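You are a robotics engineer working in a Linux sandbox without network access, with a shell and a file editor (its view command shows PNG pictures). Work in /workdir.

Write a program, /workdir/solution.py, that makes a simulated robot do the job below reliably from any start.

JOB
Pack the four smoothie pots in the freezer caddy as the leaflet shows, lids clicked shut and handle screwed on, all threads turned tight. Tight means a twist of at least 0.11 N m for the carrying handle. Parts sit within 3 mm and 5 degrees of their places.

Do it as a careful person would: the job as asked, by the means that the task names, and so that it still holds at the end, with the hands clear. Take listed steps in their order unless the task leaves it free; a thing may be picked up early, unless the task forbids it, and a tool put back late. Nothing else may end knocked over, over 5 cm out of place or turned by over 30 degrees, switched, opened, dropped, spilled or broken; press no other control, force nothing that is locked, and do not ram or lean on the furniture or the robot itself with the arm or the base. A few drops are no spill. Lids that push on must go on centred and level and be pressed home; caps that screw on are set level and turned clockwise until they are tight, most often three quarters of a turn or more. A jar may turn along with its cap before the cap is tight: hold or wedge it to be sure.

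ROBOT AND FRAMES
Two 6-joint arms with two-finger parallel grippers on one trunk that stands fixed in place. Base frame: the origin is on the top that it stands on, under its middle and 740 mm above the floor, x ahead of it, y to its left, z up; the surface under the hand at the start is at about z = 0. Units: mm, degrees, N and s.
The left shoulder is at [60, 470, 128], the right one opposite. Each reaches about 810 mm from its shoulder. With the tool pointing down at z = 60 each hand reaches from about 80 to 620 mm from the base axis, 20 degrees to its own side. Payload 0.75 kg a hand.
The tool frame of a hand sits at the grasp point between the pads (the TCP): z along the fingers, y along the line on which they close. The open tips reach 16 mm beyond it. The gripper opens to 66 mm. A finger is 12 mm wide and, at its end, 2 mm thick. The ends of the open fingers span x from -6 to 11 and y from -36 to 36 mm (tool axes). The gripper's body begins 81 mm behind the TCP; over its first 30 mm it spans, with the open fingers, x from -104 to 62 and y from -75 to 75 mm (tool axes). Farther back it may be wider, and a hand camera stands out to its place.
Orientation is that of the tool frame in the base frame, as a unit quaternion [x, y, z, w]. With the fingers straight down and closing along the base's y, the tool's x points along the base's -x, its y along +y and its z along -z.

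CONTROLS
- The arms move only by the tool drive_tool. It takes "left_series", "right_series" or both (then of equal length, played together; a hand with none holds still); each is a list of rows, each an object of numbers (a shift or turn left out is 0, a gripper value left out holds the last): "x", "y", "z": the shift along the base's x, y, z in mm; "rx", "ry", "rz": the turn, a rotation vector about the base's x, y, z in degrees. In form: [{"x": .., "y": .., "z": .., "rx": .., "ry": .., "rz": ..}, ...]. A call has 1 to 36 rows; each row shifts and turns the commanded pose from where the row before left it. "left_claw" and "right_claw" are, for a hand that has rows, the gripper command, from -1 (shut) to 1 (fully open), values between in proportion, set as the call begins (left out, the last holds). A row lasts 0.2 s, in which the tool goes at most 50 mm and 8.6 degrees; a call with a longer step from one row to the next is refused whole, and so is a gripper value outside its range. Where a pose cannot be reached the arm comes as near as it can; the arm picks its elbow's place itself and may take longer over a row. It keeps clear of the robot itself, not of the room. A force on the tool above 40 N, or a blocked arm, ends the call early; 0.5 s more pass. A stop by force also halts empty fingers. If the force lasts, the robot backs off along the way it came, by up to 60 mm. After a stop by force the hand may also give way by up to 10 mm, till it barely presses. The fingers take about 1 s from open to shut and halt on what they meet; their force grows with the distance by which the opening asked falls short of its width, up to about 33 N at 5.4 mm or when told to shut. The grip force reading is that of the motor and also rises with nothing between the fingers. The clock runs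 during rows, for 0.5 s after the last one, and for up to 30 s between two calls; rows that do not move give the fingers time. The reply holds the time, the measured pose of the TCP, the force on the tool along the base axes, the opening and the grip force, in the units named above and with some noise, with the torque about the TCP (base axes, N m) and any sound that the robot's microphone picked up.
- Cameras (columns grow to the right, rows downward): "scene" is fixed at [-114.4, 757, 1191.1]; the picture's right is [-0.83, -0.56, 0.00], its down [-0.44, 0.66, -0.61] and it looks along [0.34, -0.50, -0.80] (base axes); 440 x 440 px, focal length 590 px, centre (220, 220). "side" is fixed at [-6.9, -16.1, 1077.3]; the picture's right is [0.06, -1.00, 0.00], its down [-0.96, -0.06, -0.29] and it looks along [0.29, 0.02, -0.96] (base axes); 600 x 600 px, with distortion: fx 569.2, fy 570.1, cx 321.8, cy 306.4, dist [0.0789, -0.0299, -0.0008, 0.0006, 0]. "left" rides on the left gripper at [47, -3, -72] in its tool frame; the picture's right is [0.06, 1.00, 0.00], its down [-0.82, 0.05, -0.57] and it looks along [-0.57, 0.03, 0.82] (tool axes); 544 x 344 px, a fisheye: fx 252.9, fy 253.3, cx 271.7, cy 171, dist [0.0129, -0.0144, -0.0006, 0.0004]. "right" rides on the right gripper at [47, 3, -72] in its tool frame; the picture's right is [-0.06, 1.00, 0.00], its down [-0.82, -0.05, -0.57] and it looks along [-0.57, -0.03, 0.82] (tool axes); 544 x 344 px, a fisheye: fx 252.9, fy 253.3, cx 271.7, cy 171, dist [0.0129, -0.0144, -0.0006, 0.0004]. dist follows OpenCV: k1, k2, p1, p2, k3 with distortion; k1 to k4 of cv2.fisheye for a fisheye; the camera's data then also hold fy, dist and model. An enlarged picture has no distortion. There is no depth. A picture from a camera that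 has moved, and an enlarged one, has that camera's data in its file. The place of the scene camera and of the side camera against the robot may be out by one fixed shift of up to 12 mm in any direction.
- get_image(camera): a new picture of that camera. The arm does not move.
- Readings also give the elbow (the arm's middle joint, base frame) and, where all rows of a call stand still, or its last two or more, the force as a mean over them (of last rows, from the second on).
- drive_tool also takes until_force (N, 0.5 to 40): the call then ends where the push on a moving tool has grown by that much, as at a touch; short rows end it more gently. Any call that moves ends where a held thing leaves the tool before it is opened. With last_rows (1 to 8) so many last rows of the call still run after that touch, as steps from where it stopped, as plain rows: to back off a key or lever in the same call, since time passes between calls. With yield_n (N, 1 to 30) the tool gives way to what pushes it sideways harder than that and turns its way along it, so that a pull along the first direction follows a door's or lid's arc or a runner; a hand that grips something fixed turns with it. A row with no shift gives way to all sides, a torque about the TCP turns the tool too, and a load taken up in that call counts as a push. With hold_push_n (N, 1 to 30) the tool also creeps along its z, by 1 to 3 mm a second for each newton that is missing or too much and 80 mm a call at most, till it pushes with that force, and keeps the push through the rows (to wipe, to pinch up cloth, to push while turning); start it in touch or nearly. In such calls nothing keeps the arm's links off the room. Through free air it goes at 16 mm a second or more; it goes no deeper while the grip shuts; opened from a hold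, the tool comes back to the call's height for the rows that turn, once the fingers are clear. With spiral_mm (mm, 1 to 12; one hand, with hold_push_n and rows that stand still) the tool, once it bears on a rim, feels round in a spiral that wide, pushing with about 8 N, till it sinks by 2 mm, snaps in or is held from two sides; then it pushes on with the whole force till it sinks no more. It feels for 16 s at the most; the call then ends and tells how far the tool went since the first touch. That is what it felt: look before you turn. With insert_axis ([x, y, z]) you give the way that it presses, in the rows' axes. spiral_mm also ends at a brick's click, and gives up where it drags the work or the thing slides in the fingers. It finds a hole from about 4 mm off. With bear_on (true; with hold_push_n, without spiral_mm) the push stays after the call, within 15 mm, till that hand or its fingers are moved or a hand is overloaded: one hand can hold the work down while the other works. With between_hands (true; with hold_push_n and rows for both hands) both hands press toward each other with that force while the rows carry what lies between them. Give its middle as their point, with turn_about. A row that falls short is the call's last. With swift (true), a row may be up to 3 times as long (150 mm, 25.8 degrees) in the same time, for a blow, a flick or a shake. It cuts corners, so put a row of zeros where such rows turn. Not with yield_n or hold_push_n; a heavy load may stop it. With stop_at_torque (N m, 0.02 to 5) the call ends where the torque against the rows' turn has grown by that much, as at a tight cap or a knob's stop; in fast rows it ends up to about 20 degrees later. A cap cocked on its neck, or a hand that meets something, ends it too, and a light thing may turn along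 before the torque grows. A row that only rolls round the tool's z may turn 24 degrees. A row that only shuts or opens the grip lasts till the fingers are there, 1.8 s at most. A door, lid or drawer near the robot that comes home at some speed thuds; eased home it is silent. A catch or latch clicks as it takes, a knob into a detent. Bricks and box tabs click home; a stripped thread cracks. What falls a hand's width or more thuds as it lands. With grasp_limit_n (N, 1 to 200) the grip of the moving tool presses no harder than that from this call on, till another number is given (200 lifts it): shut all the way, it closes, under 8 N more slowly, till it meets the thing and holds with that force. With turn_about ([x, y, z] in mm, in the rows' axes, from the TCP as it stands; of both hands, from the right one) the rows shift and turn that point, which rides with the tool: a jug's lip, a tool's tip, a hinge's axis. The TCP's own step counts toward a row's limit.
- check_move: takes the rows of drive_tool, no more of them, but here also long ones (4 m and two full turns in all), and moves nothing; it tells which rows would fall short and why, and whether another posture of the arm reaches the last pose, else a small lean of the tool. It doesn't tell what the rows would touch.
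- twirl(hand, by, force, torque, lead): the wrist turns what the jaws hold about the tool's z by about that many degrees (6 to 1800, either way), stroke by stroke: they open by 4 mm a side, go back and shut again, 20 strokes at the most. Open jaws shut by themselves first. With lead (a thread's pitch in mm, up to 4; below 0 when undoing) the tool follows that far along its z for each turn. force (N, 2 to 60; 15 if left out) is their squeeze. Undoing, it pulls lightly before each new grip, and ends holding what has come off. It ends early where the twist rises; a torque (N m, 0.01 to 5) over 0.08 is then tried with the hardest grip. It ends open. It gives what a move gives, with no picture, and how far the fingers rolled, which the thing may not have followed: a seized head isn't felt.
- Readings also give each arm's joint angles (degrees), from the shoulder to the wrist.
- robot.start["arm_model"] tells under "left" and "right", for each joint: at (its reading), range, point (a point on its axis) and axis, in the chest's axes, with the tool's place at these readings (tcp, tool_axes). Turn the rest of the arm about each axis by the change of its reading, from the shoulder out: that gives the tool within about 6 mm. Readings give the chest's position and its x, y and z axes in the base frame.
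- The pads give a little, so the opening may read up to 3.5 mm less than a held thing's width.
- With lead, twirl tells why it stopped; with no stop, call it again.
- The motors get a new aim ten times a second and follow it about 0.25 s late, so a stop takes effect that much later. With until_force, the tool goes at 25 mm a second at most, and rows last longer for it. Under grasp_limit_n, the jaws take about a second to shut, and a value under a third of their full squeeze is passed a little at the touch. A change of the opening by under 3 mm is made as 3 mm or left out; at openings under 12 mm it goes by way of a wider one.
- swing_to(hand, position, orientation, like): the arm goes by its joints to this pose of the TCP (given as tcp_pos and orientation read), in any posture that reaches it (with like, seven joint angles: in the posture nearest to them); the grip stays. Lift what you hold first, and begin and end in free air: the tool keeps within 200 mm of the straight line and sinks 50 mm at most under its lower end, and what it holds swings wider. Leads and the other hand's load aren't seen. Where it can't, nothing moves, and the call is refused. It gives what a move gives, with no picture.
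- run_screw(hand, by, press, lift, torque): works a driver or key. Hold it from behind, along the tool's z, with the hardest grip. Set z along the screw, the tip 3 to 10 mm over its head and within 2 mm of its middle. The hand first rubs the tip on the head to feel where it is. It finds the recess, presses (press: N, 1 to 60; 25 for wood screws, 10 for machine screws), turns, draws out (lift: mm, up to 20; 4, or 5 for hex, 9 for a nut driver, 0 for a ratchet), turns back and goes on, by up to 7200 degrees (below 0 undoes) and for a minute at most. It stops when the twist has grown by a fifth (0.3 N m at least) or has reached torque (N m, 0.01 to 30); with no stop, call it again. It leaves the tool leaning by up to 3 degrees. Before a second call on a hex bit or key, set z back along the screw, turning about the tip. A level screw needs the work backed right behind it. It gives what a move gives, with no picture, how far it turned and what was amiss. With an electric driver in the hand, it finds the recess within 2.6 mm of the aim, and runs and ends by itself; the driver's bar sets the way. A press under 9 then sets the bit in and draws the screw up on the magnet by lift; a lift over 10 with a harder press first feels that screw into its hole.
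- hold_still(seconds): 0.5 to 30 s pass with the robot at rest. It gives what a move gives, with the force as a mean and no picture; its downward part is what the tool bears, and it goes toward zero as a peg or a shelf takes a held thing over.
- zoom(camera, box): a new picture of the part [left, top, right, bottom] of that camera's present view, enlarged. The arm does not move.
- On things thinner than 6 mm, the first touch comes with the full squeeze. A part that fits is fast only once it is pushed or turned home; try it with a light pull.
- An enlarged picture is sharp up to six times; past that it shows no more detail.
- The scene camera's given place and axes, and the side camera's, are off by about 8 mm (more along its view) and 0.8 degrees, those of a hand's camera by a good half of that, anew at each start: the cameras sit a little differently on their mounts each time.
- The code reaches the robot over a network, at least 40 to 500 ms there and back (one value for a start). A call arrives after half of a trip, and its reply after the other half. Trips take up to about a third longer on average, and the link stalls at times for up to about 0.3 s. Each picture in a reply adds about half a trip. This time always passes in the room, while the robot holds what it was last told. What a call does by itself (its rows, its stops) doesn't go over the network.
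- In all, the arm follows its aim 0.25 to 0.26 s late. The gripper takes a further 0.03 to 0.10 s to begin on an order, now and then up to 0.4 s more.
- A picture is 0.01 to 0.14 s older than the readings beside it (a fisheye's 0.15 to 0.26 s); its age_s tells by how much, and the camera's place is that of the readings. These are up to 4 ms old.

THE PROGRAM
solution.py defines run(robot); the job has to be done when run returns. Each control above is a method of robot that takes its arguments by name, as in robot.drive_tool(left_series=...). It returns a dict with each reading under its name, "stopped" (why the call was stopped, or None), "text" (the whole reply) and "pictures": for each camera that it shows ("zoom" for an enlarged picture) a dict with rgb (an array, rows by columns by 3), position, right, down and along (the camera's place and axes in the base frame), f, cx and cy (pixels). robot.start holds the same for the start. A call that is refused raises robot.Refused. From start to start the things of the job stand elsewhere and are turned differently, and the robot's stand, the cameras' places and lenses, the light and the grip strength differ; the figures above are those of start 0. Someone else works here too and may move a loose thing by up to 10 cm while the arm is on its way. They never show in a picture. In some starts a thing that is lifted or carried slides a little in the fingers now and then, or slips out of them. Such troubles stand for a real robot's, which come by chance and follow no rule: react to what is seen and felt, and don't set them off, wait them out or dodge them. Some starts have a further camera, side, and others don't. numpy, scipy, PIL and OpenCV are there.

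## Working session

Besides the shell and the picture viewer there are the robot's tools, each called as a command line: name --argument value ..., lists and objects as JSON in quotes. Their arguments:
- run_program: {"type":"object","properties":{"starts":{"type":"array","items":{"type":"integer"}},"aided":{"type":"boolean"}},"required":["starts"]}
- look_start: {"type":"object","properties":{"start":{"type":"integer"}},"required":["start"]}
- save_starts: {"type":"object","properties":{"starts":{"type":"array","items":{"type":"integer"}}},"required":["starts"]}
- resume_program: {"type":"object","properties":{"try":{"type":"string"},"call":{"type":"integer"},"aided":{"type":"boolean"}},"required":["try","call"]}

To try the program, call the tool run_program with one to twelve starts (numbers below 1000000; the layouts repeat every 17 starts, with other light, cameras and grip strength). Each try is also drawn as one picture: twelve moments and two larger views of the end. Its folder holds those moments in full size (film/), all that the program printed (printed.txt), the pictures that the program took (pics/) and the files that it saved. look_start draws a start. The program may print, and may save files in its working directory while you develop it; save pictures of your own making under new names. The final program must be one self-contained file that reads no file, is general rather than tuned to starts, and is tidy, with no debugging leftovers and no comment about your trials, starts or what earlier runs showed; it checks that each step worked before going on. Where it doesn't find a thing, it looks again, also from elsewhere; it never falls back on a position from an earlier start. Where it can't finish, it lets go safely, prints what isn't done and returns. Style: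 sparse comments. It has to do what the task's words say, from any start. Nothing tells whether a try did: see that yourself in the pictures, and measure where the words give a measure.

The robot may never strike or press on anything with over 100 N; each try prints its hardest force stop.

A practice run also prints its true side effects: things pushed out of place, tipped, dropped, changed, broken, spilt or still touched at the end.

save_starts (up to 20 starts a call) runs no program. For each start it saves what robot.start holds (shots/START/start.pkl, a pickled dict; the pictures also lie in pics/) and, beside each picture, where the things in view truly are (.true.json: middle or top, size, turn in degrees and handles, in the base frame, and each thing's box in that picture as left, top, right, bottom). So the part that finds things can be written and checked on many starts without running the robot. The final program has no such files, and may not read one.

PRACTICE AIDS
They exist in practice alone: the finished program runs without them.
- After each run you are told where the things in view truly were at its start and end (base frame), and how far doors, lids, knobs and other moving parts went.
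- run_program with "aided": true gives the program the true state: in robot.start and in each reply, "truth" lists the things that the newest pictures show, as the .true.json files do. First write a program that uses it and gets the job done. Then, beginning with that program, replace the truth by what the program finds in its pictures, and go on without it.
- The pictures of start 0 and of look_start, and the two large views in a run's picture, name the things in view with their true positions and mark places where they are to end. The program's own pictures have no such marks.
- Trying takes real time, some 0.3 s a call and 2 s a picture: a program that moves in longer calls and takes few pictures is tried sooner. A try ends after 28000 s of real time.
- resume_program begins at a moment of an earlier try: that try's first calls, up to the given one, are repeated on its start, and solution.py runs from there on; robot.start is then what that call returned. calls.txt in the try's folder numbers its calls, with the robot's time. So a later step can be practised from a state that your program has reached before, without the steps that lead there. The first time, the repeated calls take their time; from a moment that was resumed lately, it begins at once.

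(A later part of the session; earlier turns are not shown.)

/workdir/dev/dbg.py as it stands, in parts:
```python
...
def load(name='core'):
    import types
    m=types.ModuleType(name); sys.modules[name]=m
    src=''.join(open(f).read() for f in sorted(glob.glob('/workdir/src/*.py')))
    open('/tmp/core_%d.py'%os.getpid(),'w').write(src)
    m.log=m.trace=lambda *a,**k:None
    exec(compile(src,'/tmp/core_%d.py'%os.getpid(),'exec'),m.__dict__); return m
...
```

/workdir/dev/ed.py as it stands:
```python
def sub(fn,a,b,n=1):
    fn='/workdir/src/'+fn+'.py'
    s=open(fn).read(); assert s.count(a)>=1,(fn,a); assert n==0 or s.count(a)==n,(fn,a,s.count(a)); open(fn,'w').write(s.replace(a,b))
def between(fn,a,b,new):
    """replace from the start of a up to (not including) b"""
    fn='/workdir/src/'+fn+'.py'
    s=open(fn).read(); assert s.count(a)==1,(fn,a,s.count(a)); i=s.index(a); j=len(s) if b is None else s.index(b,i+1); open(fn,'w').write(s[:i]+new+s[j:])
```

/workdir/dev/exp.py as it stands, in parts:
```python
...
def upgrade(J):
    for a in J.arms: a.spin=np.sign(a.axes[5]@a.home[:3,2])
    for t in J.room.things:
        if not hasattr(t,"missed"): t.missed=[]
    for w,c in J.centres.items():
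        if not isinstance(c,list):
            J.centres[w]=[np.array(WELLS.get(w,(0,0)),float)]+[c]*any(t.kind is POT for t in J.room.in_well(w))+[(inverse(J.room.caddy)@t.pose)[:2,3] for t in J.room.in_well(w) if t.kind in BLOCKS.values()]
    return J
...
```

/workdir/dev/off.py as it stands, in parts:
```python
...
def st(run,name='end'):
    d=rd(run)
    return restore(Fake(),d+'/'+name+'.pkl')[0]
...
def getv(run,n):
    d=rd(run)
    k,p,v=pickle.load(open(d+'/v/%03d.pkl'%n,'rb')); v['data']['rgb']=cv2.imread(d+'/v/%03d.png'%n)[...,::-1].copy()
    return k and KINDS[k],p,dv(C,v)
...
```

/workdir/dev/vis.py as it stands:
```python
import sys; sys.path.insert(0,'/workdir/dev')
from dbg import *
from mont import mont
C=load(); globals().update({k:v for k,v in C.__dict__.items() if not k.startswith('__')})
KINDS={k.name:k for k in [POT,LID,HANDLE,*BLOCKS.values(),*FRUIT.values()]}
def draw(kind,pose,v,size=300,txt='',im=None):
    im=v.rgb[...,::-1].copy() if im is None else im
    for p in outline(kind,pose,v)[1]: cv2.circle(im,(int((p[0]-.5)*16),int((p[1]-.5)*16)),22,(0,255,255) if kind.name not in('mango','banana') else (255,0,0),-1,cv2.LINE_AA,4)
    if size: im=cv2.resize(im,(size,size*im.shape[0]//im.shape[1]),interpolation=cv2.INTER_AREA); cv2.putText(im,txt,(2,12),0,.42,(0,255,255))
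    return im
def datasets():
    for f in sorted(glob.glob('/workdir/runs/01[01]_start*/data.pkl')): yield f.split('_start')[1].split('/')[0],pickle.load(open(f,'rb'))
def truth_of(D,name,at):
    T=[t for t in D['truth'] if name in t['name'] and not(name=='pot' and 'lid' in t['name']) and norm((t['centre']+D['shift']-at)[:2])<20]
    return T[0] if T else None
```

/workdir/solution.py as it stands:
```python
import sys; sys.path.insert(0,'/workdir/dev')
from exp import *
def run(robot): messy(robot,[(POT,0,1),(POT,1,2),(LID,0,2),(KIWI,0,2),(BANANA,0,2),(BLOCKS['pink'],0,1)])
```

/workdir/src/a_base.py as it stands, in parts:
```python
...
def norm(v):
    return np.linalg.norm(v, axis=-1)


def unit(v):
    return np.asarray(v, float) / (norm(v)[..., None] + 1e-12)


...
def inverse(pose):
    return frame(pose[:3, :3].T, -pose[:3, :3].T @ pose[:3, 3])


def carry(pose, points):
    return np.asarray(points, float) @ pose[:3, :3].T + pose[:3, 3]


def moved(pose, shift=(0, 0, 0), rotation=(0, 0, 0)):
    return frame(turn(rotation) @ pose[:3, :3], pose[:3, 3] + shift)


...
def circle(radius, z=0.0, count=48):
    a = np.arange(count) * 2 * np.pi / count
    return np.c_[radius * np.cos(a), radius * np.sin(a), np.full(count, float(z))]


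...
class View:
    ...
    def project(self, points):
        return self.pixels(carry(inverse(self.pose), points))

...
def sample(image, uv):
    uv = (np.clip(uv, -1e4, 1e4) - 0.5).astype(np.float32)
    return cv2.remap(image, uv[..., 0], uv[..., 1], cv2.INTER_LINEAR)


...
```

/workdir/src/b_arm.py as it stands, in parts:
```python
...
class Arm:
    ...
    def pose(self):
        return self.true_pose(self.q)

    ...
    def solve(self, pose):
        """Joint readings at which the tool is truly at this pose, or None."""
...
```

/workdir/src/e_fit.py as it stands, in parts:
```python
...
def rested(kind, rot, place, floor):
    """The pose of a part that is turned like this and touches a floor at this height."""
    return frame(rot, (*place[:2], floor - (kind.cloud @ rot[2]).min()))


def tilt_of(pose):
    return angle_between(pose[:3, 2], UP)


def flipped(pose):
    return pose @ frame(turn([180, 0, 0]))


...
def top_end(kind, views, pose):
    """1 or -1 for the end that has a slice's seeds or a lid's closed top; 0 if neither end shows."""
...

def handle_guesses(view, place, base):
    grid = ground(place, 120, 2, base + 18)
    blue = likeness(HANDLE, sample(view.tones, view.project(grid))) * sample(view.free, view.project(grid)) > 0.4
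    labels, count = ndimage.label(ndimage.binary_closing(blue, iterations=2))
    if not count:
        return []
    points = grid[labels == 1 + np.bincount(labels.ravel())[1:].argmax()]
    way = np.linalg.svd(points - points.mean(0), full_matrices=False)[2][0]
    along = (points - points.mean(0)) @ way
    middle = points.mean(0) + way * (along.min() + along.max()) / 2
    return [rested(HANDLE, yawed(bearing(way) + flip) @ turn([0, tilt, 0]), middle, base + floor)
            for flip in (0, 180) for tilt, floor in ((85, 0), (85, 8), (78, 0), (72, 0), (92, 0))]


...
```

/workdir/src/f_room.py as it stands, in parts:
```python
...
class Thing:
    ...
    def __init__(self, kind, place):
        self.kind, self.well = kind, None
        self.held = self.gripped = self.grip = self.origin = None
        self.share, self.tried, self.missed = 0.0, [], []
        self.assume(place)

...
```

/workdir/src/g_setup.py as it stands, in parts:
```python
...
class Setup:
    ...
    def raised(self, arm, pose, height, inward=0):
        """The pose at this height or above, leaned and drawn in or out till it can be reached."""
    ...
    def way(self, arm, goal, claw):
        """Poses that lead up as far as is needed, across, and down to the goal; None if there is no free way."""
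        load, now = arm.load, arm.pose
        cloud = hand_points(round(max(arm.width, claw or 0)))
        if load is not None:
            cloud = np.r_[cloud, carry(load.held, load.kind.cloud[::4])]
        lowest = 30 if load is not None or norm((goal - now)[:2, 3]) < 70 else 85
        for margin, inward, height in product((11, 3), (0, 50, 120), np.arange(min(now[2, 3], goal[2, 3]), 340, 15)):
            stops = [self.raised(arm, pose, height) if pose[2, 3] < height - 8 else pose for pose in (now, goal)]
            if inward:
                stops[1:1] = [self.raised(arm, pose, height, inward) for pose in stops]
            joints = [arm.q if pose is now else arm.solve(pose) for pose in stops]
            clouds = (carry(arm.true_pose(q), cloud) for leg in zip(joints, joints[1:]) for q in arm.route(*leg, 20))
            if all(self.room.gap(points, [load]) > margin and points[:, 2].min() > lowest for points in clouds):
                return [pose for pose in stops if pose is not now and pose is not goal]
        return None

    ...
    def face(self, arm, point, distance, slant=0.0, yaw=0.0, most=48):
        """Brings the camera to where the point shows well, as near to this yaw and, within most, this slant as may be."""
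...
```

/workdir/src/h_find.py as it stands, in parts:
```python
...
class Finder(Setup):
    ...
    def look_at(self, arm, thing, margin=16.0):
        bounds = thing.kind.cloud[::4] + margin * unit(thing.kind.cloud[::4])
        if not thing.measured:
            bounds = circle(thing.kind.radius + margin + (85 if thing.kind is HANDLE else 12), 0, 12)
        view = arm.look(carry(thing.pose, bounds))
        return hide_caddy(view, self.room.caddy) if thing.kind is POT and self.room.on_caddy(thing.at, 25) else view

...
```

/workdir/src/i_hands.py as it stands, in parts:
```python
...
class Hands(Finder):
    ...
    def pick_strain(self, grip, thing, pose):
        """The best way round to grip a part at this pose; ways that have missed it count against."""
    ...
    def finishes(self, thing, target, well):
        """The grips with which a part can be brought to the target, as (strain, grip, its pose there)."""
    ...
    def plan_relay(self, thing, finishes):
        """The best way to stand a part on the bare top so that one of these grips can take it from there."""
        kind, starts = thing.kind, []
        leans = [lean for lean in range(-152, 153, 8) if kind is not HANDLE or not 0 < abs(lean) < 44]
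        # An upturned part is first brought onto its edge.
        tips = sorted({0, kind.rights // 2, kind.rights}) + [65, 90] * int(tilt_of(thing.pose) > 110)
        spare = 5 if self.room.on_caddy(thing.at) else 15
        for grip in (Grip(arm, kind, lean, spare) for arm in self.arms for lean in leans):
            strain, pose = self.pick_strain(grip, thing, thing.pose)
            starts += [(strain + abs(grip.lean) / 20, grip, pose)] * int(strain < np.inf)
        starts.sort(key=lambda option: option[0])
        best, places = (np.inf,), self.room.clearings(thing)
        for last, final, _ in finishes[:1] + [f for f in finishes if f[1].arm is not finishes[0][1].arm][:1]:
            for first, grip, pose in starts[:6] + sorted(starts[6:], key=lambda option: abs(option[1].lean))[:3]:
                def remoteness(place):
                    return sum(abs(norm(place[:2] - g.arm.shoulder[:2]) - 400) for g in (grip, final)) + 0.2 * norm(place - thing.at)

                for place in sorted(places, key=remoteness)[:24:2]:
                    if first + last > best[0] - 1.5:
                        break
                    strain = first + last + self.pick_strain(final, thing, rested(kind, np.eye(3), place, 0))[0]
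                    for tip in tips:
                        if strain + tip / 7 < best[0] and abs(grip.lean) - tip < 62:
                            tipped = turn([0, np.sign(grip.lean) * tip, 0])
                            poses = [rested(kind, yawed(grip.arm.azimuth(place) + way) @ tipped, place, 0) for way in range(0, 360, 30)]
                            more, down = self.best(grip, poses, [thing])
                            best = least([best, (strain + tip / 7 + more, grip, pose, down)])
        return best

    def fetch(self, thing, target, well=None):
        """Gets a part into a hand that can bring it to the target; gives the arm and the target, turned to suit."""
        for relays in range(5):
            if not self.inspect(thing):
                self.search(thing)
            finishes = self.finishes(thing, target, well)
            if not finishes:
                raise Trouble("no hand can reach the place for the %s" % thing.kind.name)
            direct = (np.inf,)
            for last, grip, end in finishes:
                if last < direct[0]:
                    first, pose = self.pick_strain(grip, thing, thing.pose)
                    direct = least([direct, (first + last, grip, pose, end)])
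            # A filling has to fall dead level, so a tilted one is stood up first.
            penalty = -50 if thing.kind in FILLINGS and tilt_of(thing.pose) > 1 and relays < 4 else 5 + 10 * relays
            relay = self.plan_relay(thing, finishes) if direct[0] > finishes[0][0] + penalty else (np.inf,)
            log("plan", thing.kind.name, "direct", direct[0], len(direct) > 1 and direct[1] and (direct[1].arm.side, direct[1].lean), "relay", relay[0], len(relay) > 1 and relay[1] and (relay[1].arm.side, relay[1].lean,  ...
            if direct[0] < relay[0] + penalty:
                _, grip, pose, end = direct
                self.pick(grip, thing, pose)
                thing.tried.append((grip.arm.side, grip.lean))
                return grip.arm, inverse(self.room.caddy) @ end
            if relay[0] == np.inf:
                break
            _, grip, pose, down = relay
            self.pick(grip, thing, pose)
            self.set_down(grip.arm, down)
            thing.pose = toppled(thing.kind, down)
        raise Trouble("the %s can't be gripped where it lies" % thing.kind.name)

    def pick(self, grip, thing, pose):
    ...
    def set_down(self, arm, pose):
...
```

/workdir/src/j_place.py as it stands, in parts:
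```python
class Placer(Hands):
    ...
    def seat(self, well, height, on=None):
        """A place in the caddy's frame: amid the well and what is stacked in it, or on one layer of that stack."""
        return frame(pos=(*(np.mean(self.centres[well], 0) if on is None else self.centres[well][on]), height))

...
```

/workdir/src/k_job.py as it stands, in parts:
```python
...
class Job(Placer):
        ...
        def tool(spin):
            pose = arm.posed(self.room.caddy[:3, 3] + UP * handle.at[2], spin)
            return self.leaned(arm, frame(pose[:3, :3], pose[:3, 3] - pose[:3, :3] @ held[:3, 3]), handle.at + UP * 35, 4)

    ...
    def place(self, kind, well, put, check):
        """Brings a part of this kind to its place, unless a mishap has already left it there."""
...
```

View /tmp/m.png

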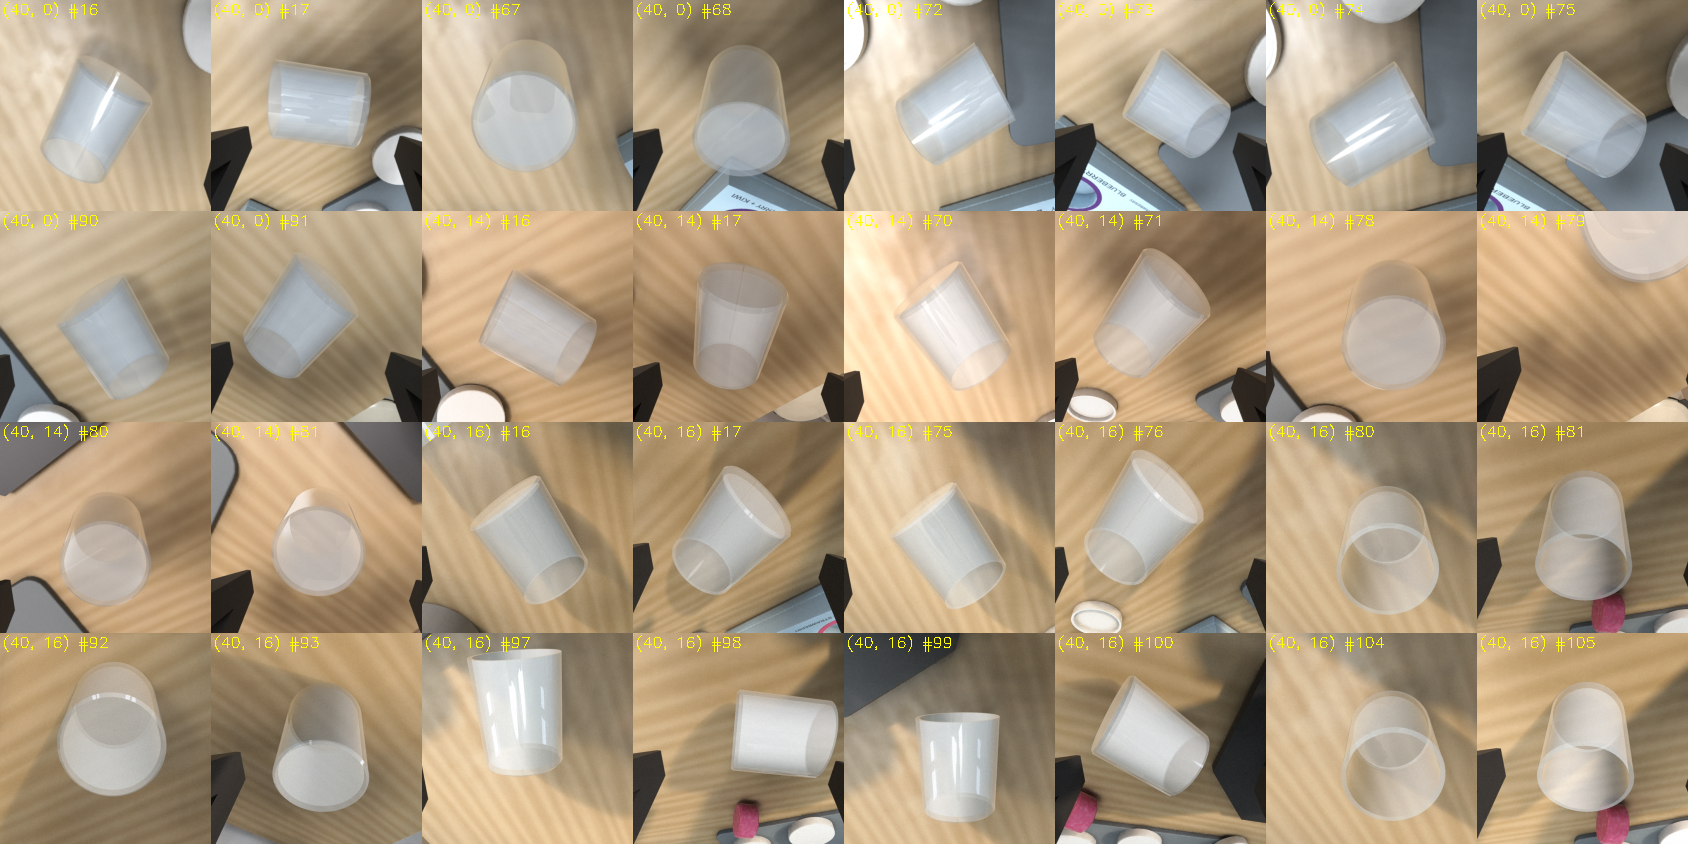

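```bash
cd /workdir/dev; cat > t1.py <<'E'
from ed import *
sub('e_fit','''def handle_guesses(''','''def closed_above(views, pose):
    """Whether the upper end of a standing pot is milkier than the wall next to it."""
    steps = []
    for view in views:
        away = pose[:3, 2] * (pose[:3, 2] @ (view.pose[:3, 3] - pose[:3, 3])) - (view.pose[:3, 3] - pose[:3, 3])
        arc = circle(1, 0, 72)[circle(1, 0, 72) @ pose[:3, :3].T @ unit(away) < -0.6]
        inner, outer = sample(view.tones, view.project(carry(pose, [arc * radius + UP * POT.half for radius in (21, 29.5)])))
        steps.append(np.median((inner - outer) @ [-1, 2, 3.3]))
    return np.mean(steps)


def handle_guesses(''')
E
cat ed.py; python t1.py; cat > t1.py <<'E'
from off import *
it=pickle.load(open('/tmp/potviews.pkl','rb'))
R=[]
for run,n,s,t,at in it:
    if s<.45 or (run[0]<39 and (t>5 or not 35<at[2]<42)) or 30<t<150: continue
    k,p,v=getv(run,n)
    r=closed_above([v],p if t<90 else flipped(p))
    if t>5 or at[2]<35 or r>.15: print(run,n,s,t,at[2],np.round(r,2))
    R.append(r)
print(np.percentile(R,[0,1,10,50,90,99,100],axis=0).round(2))
E
python t1.py
```

```text
def sub(fn,a,b,n=1):
    fn='/workdir/src/'+fn+'.py'
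    s=open(fn).read(); assert s.count(a)>=1,(fn,a); assert n==0 or s.count(a)==n,(fn,a,s.count(a)); open(fn,'w').write(s.replace(a,b))
def between(fn,a,b,new):
    """replace from the start of a up to (not including) b"""
    fn='/workdir/src/'+fn+'.py'
    s=open(fn).read(); assert s.count(a)==1,(fn,a,s.count(a)); i=s.index(a); j=len(s) if b is None else s.index(b,i+1); open(fn,'w').write(s[:i]+new+s[j:])
(38, 30) 2 0.85 0.1 38.88 0.2
(38, 30) 31 0.83 0.1 38.87 0.21
(39, 39) 2 0.87 0.3 38.49 0.15
(39, 49) 5 0.8 14.3 37.13 -0.04
(39, 49) 18 0.79 14.2 37.16 -0.02
(39, 49) 19 0.72 13.8 37.38 -0.2
(39, 50) 5 0.82 15.3 35.37 -0.1
(39, 50) 18 0.8 15.0 35.16 -0.11
(39, 50) 19 0.72 15.2 35.48 -0.18
(40, 0) 67 0.6 179.8 29.37 0.54
(40, 0) 68 0.61 179.5 30.11 0.49
(40, 14) 78 0.65 179.6 29.63 0.52
(40, 14) 80 0.67 0.0 29.66 0.52
(40, 14) 81 0.65 0.1 29.36 0.46
(40, 16) 5 0.83 15.6 35.61 -0.21
(40, 16) 65 0.82 15.5 35.66 -0.12
(40, 16) 66 0.75 15.2 36.06 -0.21
(40, 16) 80 0.85 0.4 31.41 -0.03
(40, 16) 81 0.82 0.3 31.15 0.02
(40, 16) 92 0.81 179.6 29.88 0.22
(40, 16) 93 0.75 179.4 29.51 0.44
(40, 16) 104 0.85 0.4 31.4 -0.03
(40, 16) 105 0.83 0.3 31.25 -0.01
[-0.23 -0.22 -0.13 -0.02  0.06  0.49  0.54]
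```

```bash
cd /workdir/dev; cat > t2.py <<'E'
from ed import *
between('e_fit','def closed_above(','def handle_guesses(','''def milkiness(view, pose):
    """How much milkier a standing pot's upper end is than the wall beside it: much, if it is upside down."""
    ring = circle(1, 0, 72)
    arc = ring[ring @ unit(carry(inverse(pose), view.pose[:3, 3]) * [1, 1, 0]) > 0.6]
    inner, outer = sample(view.tones, view.project(carry(pose, [arc * radius + UP * POT.half for radius in (21, 29.5)])))
    return np.median((inner - outer) @ [-1, 2, 3.3])


''')
between('h_find','''        # A block lies on its edge''','''    def top_of''','''        if self.wrong_way_up(arm, thing, views, share):
            thing.pose = flipped(thing.pose)
            log("  flipped", tilt_of(thing.pose))  #dev
        return True

''')
between('h_find','''    def top_of''','''    def on_top''','''    def wrong_way_up(self, arm, thing, views, share):
        """Tells the ends of a part apart, which its outline does not; looks from more sides if need be."""
        kind, tilt = thing.kind, tilt_of(thing.pose)
        if kind is POT:
            return tilt < 30 and share < 0.8 and np.mean([milkiness(view, thing.pose) for view in views]) > 0.25
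        if kind not in (BANANA, KIWI, LID):
            # A block lies on its edge with the top end a little lower.
            return kind in BLOCKS.values() and 80 < tilt < 90
        for yaw in (0, -80, 80):
            if not top_end(kind, views, thing.pose) and self.face(arm, thing.at, 160, 45, yaw):
                views.append(self.look_at(arm, thing))
        return top_end(kind, views, thing.pose) < 0

''')
E
python t2.py; sed -i 's/r=closed_above(\[v\],/r=milkiness(v,/' t1.py; python t1.py | tail -8; grep -n "TROUBLE\|plan\|STEP\|MESS\|relay" ../runs/040_start16/out.txt | cut -c1-200
```

```text
(40, 16) 66 0.75 15.2 36.06 -0.21
(40, 16) 80 0.85 0.4 31.41 -0.03
(40, 16) 81 0.82 0.3 31.15 0.02
(40, 16) 92 0.81 179.6 29.88 0.22
(40, 16) 93 0.75 179.4 29.51 0.44
(40, 16) 104 0.85 0.4 31.4 -0.03
(40, 16) 105 0.83 0.3 31.25 -0.01
[-0.23 -0.22 -0.13 -0.02  0.06  0.49  0.54]
9:  86 MESS pot 0
12:  90   relay left -120 [105.   175.    36.78] 65.00000000005343
18: 111 MESS pot 0
21: 116   relay left -128 [140.   70.   26.5] 90.0
27: 138 MESS pot 1
30: 142   relay left -64 [560.   490.    34.34] 10.000000000649905
36: 163 MESS lid 0
39: 168   relay left -128 [140.    70.    29.65] 90.0
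45: 197 MESS lid 1
49: 201   relay left -56 [140.    70.    13.14] 14.000000000459622
52: 210 TROUBLE in mess the lid is not between the fingers
53: 212 MESS kiwi 0
56: 218   relay right -128 [105.  -70.   15.9] 90.0
62: 242 MESS kiwi 1
66: 246 no relay
67: 246 MESS banana 0
70: 251   relay right 128 [175.   -35.    13.95] 90.0
76: 271 MESS banana 1
79: 275   relay right -72 [175.   -35.    16.53] 28.000000000215554
85: 297 MESS raspberry block 0
88: 303   relay left -128 [175.  245.   20.4] 90.0
95: 328 === STEP 2 pot in the green well t=690 real 589
98: 333 plan pot direct 0.060677702486368605 ('left', 0) relay inf False
139: 400 === STEP 3 pot in the orange well t=796 real 683
142: 404 plan pot direct 1.959045997648463 ('left', -8) relay inf False
167: 450 === STEP 4 pot in the pink well t=881 real 756
170: 454 plan pot direct inf False relay 7.52036164170666 ('left', 72, array([ 70.  , 280.  ,  37.44]), np.float64(20.000000000314866))
178: 477 plan pot direct 0.13809709013401233 ('left', 0) relay inf False
213: 523 === STEP 5 pot in the purple well t=1013 real 867
216: 527 plan pot direct inf False relay 18.75910796266939 ('left', -120, array([ 70.  , 280.  ,  36.78]), np.float64(65.00000000005343))
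227: 564 plan pot direct inf False relay 18.9599718094415 ('left', -80, array([ 70.  , 280.  ,  37.44]), np.float64(20.000000000314866))
235: 588 plan pot direct 0.15423187365487692 ('left', 0) relay inf False
260: 634 === STEP 6 spinach block in its pot t=1239 real 1057
263: 639 plan spinach block direct 3.8520607126568525 ('right', 32) relay inf False
285: 677 === STEP 7 carrot block in its pot t=1315 real 1119
288: 681 plan carrot block direct 1.5167891009288403 ('right', 16) relay inf False
307: 707 === STEP 8 raspberry block in its pot t=1366 real 1158
310: 712 plan raspberry block direct inf False relay 6.400789634933867 ('left', 56, array([140.  , 175.  ,  11.05]), np.float64(0.00011459665254114654))
318: 735 plan raspberry block direct 0.06042358623692044 ('left', 0) relay inf False
337: 763 === STEP 9 blueberry block in its pot t=1473 real 1243
340: 768 plan blueberry block direct 0.6496758995653762 ('right', 0) relay 0.693088802524343 ('right', 0, array([ 455.  , -385.  ,   11.05]), np.float64(0.00011459665254114654))
348: 794 plan blueberry block direct 0.4337129973891461 ('right', 0) relay inf False
381: 839 === STEP 10 banana in its pot t=1601 real 1351
385: 843 plan banana direct inf False relay 25.405014490314382 ('right', -128, array([175.  , -35.  ,  13.95]), np.float64(90.0))
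393: 870 plan banana direct inf False relay 7.89203650529071 ('left', -72, array([ 70.  , 280.  ,  16.53]), np.float64(28.00000000021554))
397: 882 TROUBLE a pose is out of the left arm's reach
403: 901 plan banana direct inf False relay 7.890820876844944 ('left', -72, array([ 70.  , 280.  ,  16.53]), np.float64(28.00000000021554))
407: 918 TROUBLE a pose is out of the left arm's reach
413: 937 plan banana direct inf False relay 7.891191994271294 ('left', -72, array([ 70.  , 280.  ,  16.53]), np.float64(28.00000000021554))
417: 950 TROUBLE a pose is out of the left arm's reach
423: 969 plan banana direct inf False relay 7.886378396236113 ('left', -72, array([ 70.  , 280.  ,  16.53]), np.float64(28.00000000021554))
427: 984 TROUBLE a pose is out of the left arm's reach
433:1003 plan banana direct inf False relay 7.884825184014703 ('left', -72, array([ 70.  , 280.  ,  16.53]), np.float64(28.00000000021554))
437:1015 TROUBLE a pose is out of the left arm's reach
443:1034 plan banana direct inf False relay 7.878667686010763 ('left', -72, array([ 70.  , 280.  ,  16.53]), np.float64(28.00000000021554))
447:1046 TROUBLE a pose is out of the left arm's reach
```

```bash
cd /workdir/dev; sed -n 390,404p ../runs/040_start16/out.txt | cut -c1-200; cat > t1.py <<'E'
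from off import *
J=st((40,16)); b=[t for t in J.room.things if t.kind is BANANA][0]
print(b.pose.round(2))
fin=J.finishes(b,J.seat('green',RIM+3),'green'); t0=time.time(); r=J.plan_relay(b,fin); print(time.time()-t0)
_,g,p,down=r; tool=down@inverse(g.held); a=g.arm
print(a.side,g.lean,tool.round(2),a.solve(tool),a.solve(p@inverse(g.held)))
for h in (0,10,25,50,80,120,160):
    try: print(h,a.solve(moved(tool,UP*h)),a.solve(J.raised(a,tool,tool[2,3]+h)))
    except Trouble as e: print(h,e)
print(a.limits)
E
python t1.py
```

```text
 862   set down [ 0.74 -0.82 -1.32 -0.68 -0.13 -0.61] [ 63.6   15.41 121.82  65.1   30.    83.2 ]
 868   inspect banana 0.98 [177.48 -35.01  15.59] tilt 89.8 #163
 870   inspect banana 0.89 [177.21 -35.19  15.85] tilt 89.8 #164
 870 plan banana direct inf False relay 7.89203650529071 ('left', -72, array([ 70.  , 280.  ,  16.53]), np.float64(28.00000000021554))
 875   above 0.95 [-0.03 -0.9  -0.47 -0.04 -0.02 -0.4 ] #165
 880   gripped [ 0.24 -0.42  0.35 -0.16  0.   -0.12] w 26.7 [78.78 27.41 92.01 -3.6  42.8   7.1 ]
 881   reference 0.75 [ 0.29 -0.07  0.2   0.    0.    0.  ] #166
 882 TROUBLE a pose is out of the left arm's reach
 887   in hand 0.78 w 26.7 [ 0.01 -0.01  0.04  0.    0.    0.  ] #167
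 889   set down [-1.05 -0.53  0.47 -0.59  0.1  -0.35] [78.72 27.63 91.53 -3.6  43.71  7.4 ]
 896   caddy 388 411 [ 1.04  0.01  0.36 -0.02  0.09 -0.13]
 899   inspect banana 0.97 [178.13 -34.42  15.67] tilt 89.7 #168
 901   inspect banana 0.94 [178.18 -34.34  15.31] tilt 89.9 #169
 901 plan banana direct inf False relay 7.890820876844944 ('left', -72, array([ 70.  , 280.  ,  16.53]), np.float64(28.00000000021554))
 906   above 0.95 [ 0.17 -1.55 -0.29 -0.04 -0.02 -0.1 ] #170
[[  0.01   0.97  -0.26 180.55]
 [ -0.01   0.26   0.97 -30.39]
 [  1.    -0.     0.02  15.68]
 [  0.     0.     0.     1.  ]]
3.715683698654175
left -72 [[  0.33   0.89   0.32  67.19]
 [  0.64  -0.45   0.62 274.48]
 [  0.69   0.    -0.72  31.22]
 [  0.     0.     0.     1.  ]] [101.42  14.91 125.12 -13.72  82.82  -7.85] [78.03 26.91 92.58 -2.51 43.36  4.99]
0 [101.42  14.91 125.12 -13.72  82.82  -7.85] [101.42  14.91 125.12 -13.72  82.82  -7.85]
10 [101.42  13.36 124.78 -13.68  84.66  -8.24] [101.42  13.36 124.78 -13.68  84.66  -8.24]
25 [101.42  11.13 124.15 -13.64  87.47  -8.82] [101.42  11.13 124.15 -13.64  87.47  -8.82]
50 [101.42   7.68 122.77 -13.64  92.2   -9.8 ] [101.42   7.68 122.77 -13.64  92.2   -9.8 ]
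80 [101.42   4.02 120.58 -13.76  97.93 -11.  ] [101.42   4.02 120.58 -13.76  97.93 -11.  ]
120 [101.42  -0.   116.79 -14.11 105.57 -12.66] [101.42  -0.   116.79 -14.11 105.57 -12.66]
160 [101.42  -3.01 112.06 -14.71 113.13 -14.43] [101.42  -3.01 112.06 -14.71 113.13 -14.43]
[[-175.  175.]
 [-104.   70.]
 [   2.  178.]
 [-175.  175.]
 [-105.  126.]
 [-175.  175.]]
```

```bash
cd /workdir/dev; cat > t2.py <<'E'
from ed import *
sub('g_setup','''            stops = [self.raised(arm, pose, height) if pose[2, 3] < height - 8 else pose for pose in (now, goal)]
            if inward:
                stops[1:1] = [self.raised(arm, pose, height, inward) for pose in stops]
''','''            try:
                stops = [self.raised(arm, pose, height) if pose[2, 3] < height - 8 else pose for pose in (now, goal)]
                stops[1:1] = [self.raised(arm, pose, height, inward) for pose in stops if inward]
            except Trouble:
                continue
''')
sub('i_hands','''                    strain = first + last + self.pick_strain(final, thing, rested(kind, np.eye(3), place, 0))[0]
''','''                    strain = first + last + self.pick_strain(final, thing, rested(kind, np.eye(3), place, 0))[0]
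                    strain += 3 * sum(norm(place[:2] - other) < 90 for other in thing.unreached)
''')
sub('i_hands','''            self.pick(grip, thing, pose)
            self.set_down(grip.arm, down)
''','''            self.pick(grip, thing, pose)
            thing.unreached.append(down[:2, 3])
            self.set_down(grip.arm, down)
            thing.unreached.pop()
''')
sub('f_room','self.share, self.tried, self.missed = 0.0, [], []','self.share, self.tried, self.missed, self.unreached = 0.0, [], [], []')
sub('i_hands','[65, 90] *','[65, 91] *')
sub('i_hands','''            # A filling has to fall dead level, so a tilted one is stood up first.
            penalty = -50 if thing.kind in FILLINGS and tilt_of(thing.pose) > 1 and relays < 4 else 5 + 10 * relays
''','''            # A filling has to fall dead level, and a pot's open end shows best when it stands: both are stood up first.
            askew = tilt_of(thing.pose) > (1 if thing.kind in FILLINGS else 45 if thing.kind is POT else 180)
            penalty = -50 if askew and relays < 4 else 5 + 10 * relays
''')
E
python t2.py; sed -i 's/        if not hasattr(t,"missed"): t.missed=\[\]/        if not hasattr(t,"missed"): t.missed=[]\n        if not hasattr(t,"unreached"): t.unreached=[]/' exp.py
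cat > t1.py <<'E'
from off import *
J=st((40,16)); b=[t for t in J.room.things if t.kind is BANANA][0]
fin=J.finishes(b,J.seat('green',RIM+3),'green'); t0=time.time(); r=J.plan_relay(b,fin); print(time.time()-t0)
_,g,p,down=r; tool=down@inverse(g.held); a=g.arm
a.q=a.solve(moved(p@inverse(g.held),UP*30)); a.load=b; b.held=g.held; a.width=27
t0=time.time(); w=J.way(a,moved(tool,UP*25),None); print(time.time()-t0, w and [x[:3,3] for x in w])
E
python t1.py
```

```text
3.877952814102173
1.4428398609161377 [array([177.99, -20.85, 221.22]), array([149.94,  95.82, 221.22]), array([ 62.64, 397.93, 221.04]), array([ 67.19, 274.48, 221.22])]
```

```bash
cd /workdir; cp dev/sol_play.py solution.py; cat solution.py
```

```text
import sys; sys.path.insert(0,'/workdir/dev')
from exp import *
def run(robot): play(robot)
```

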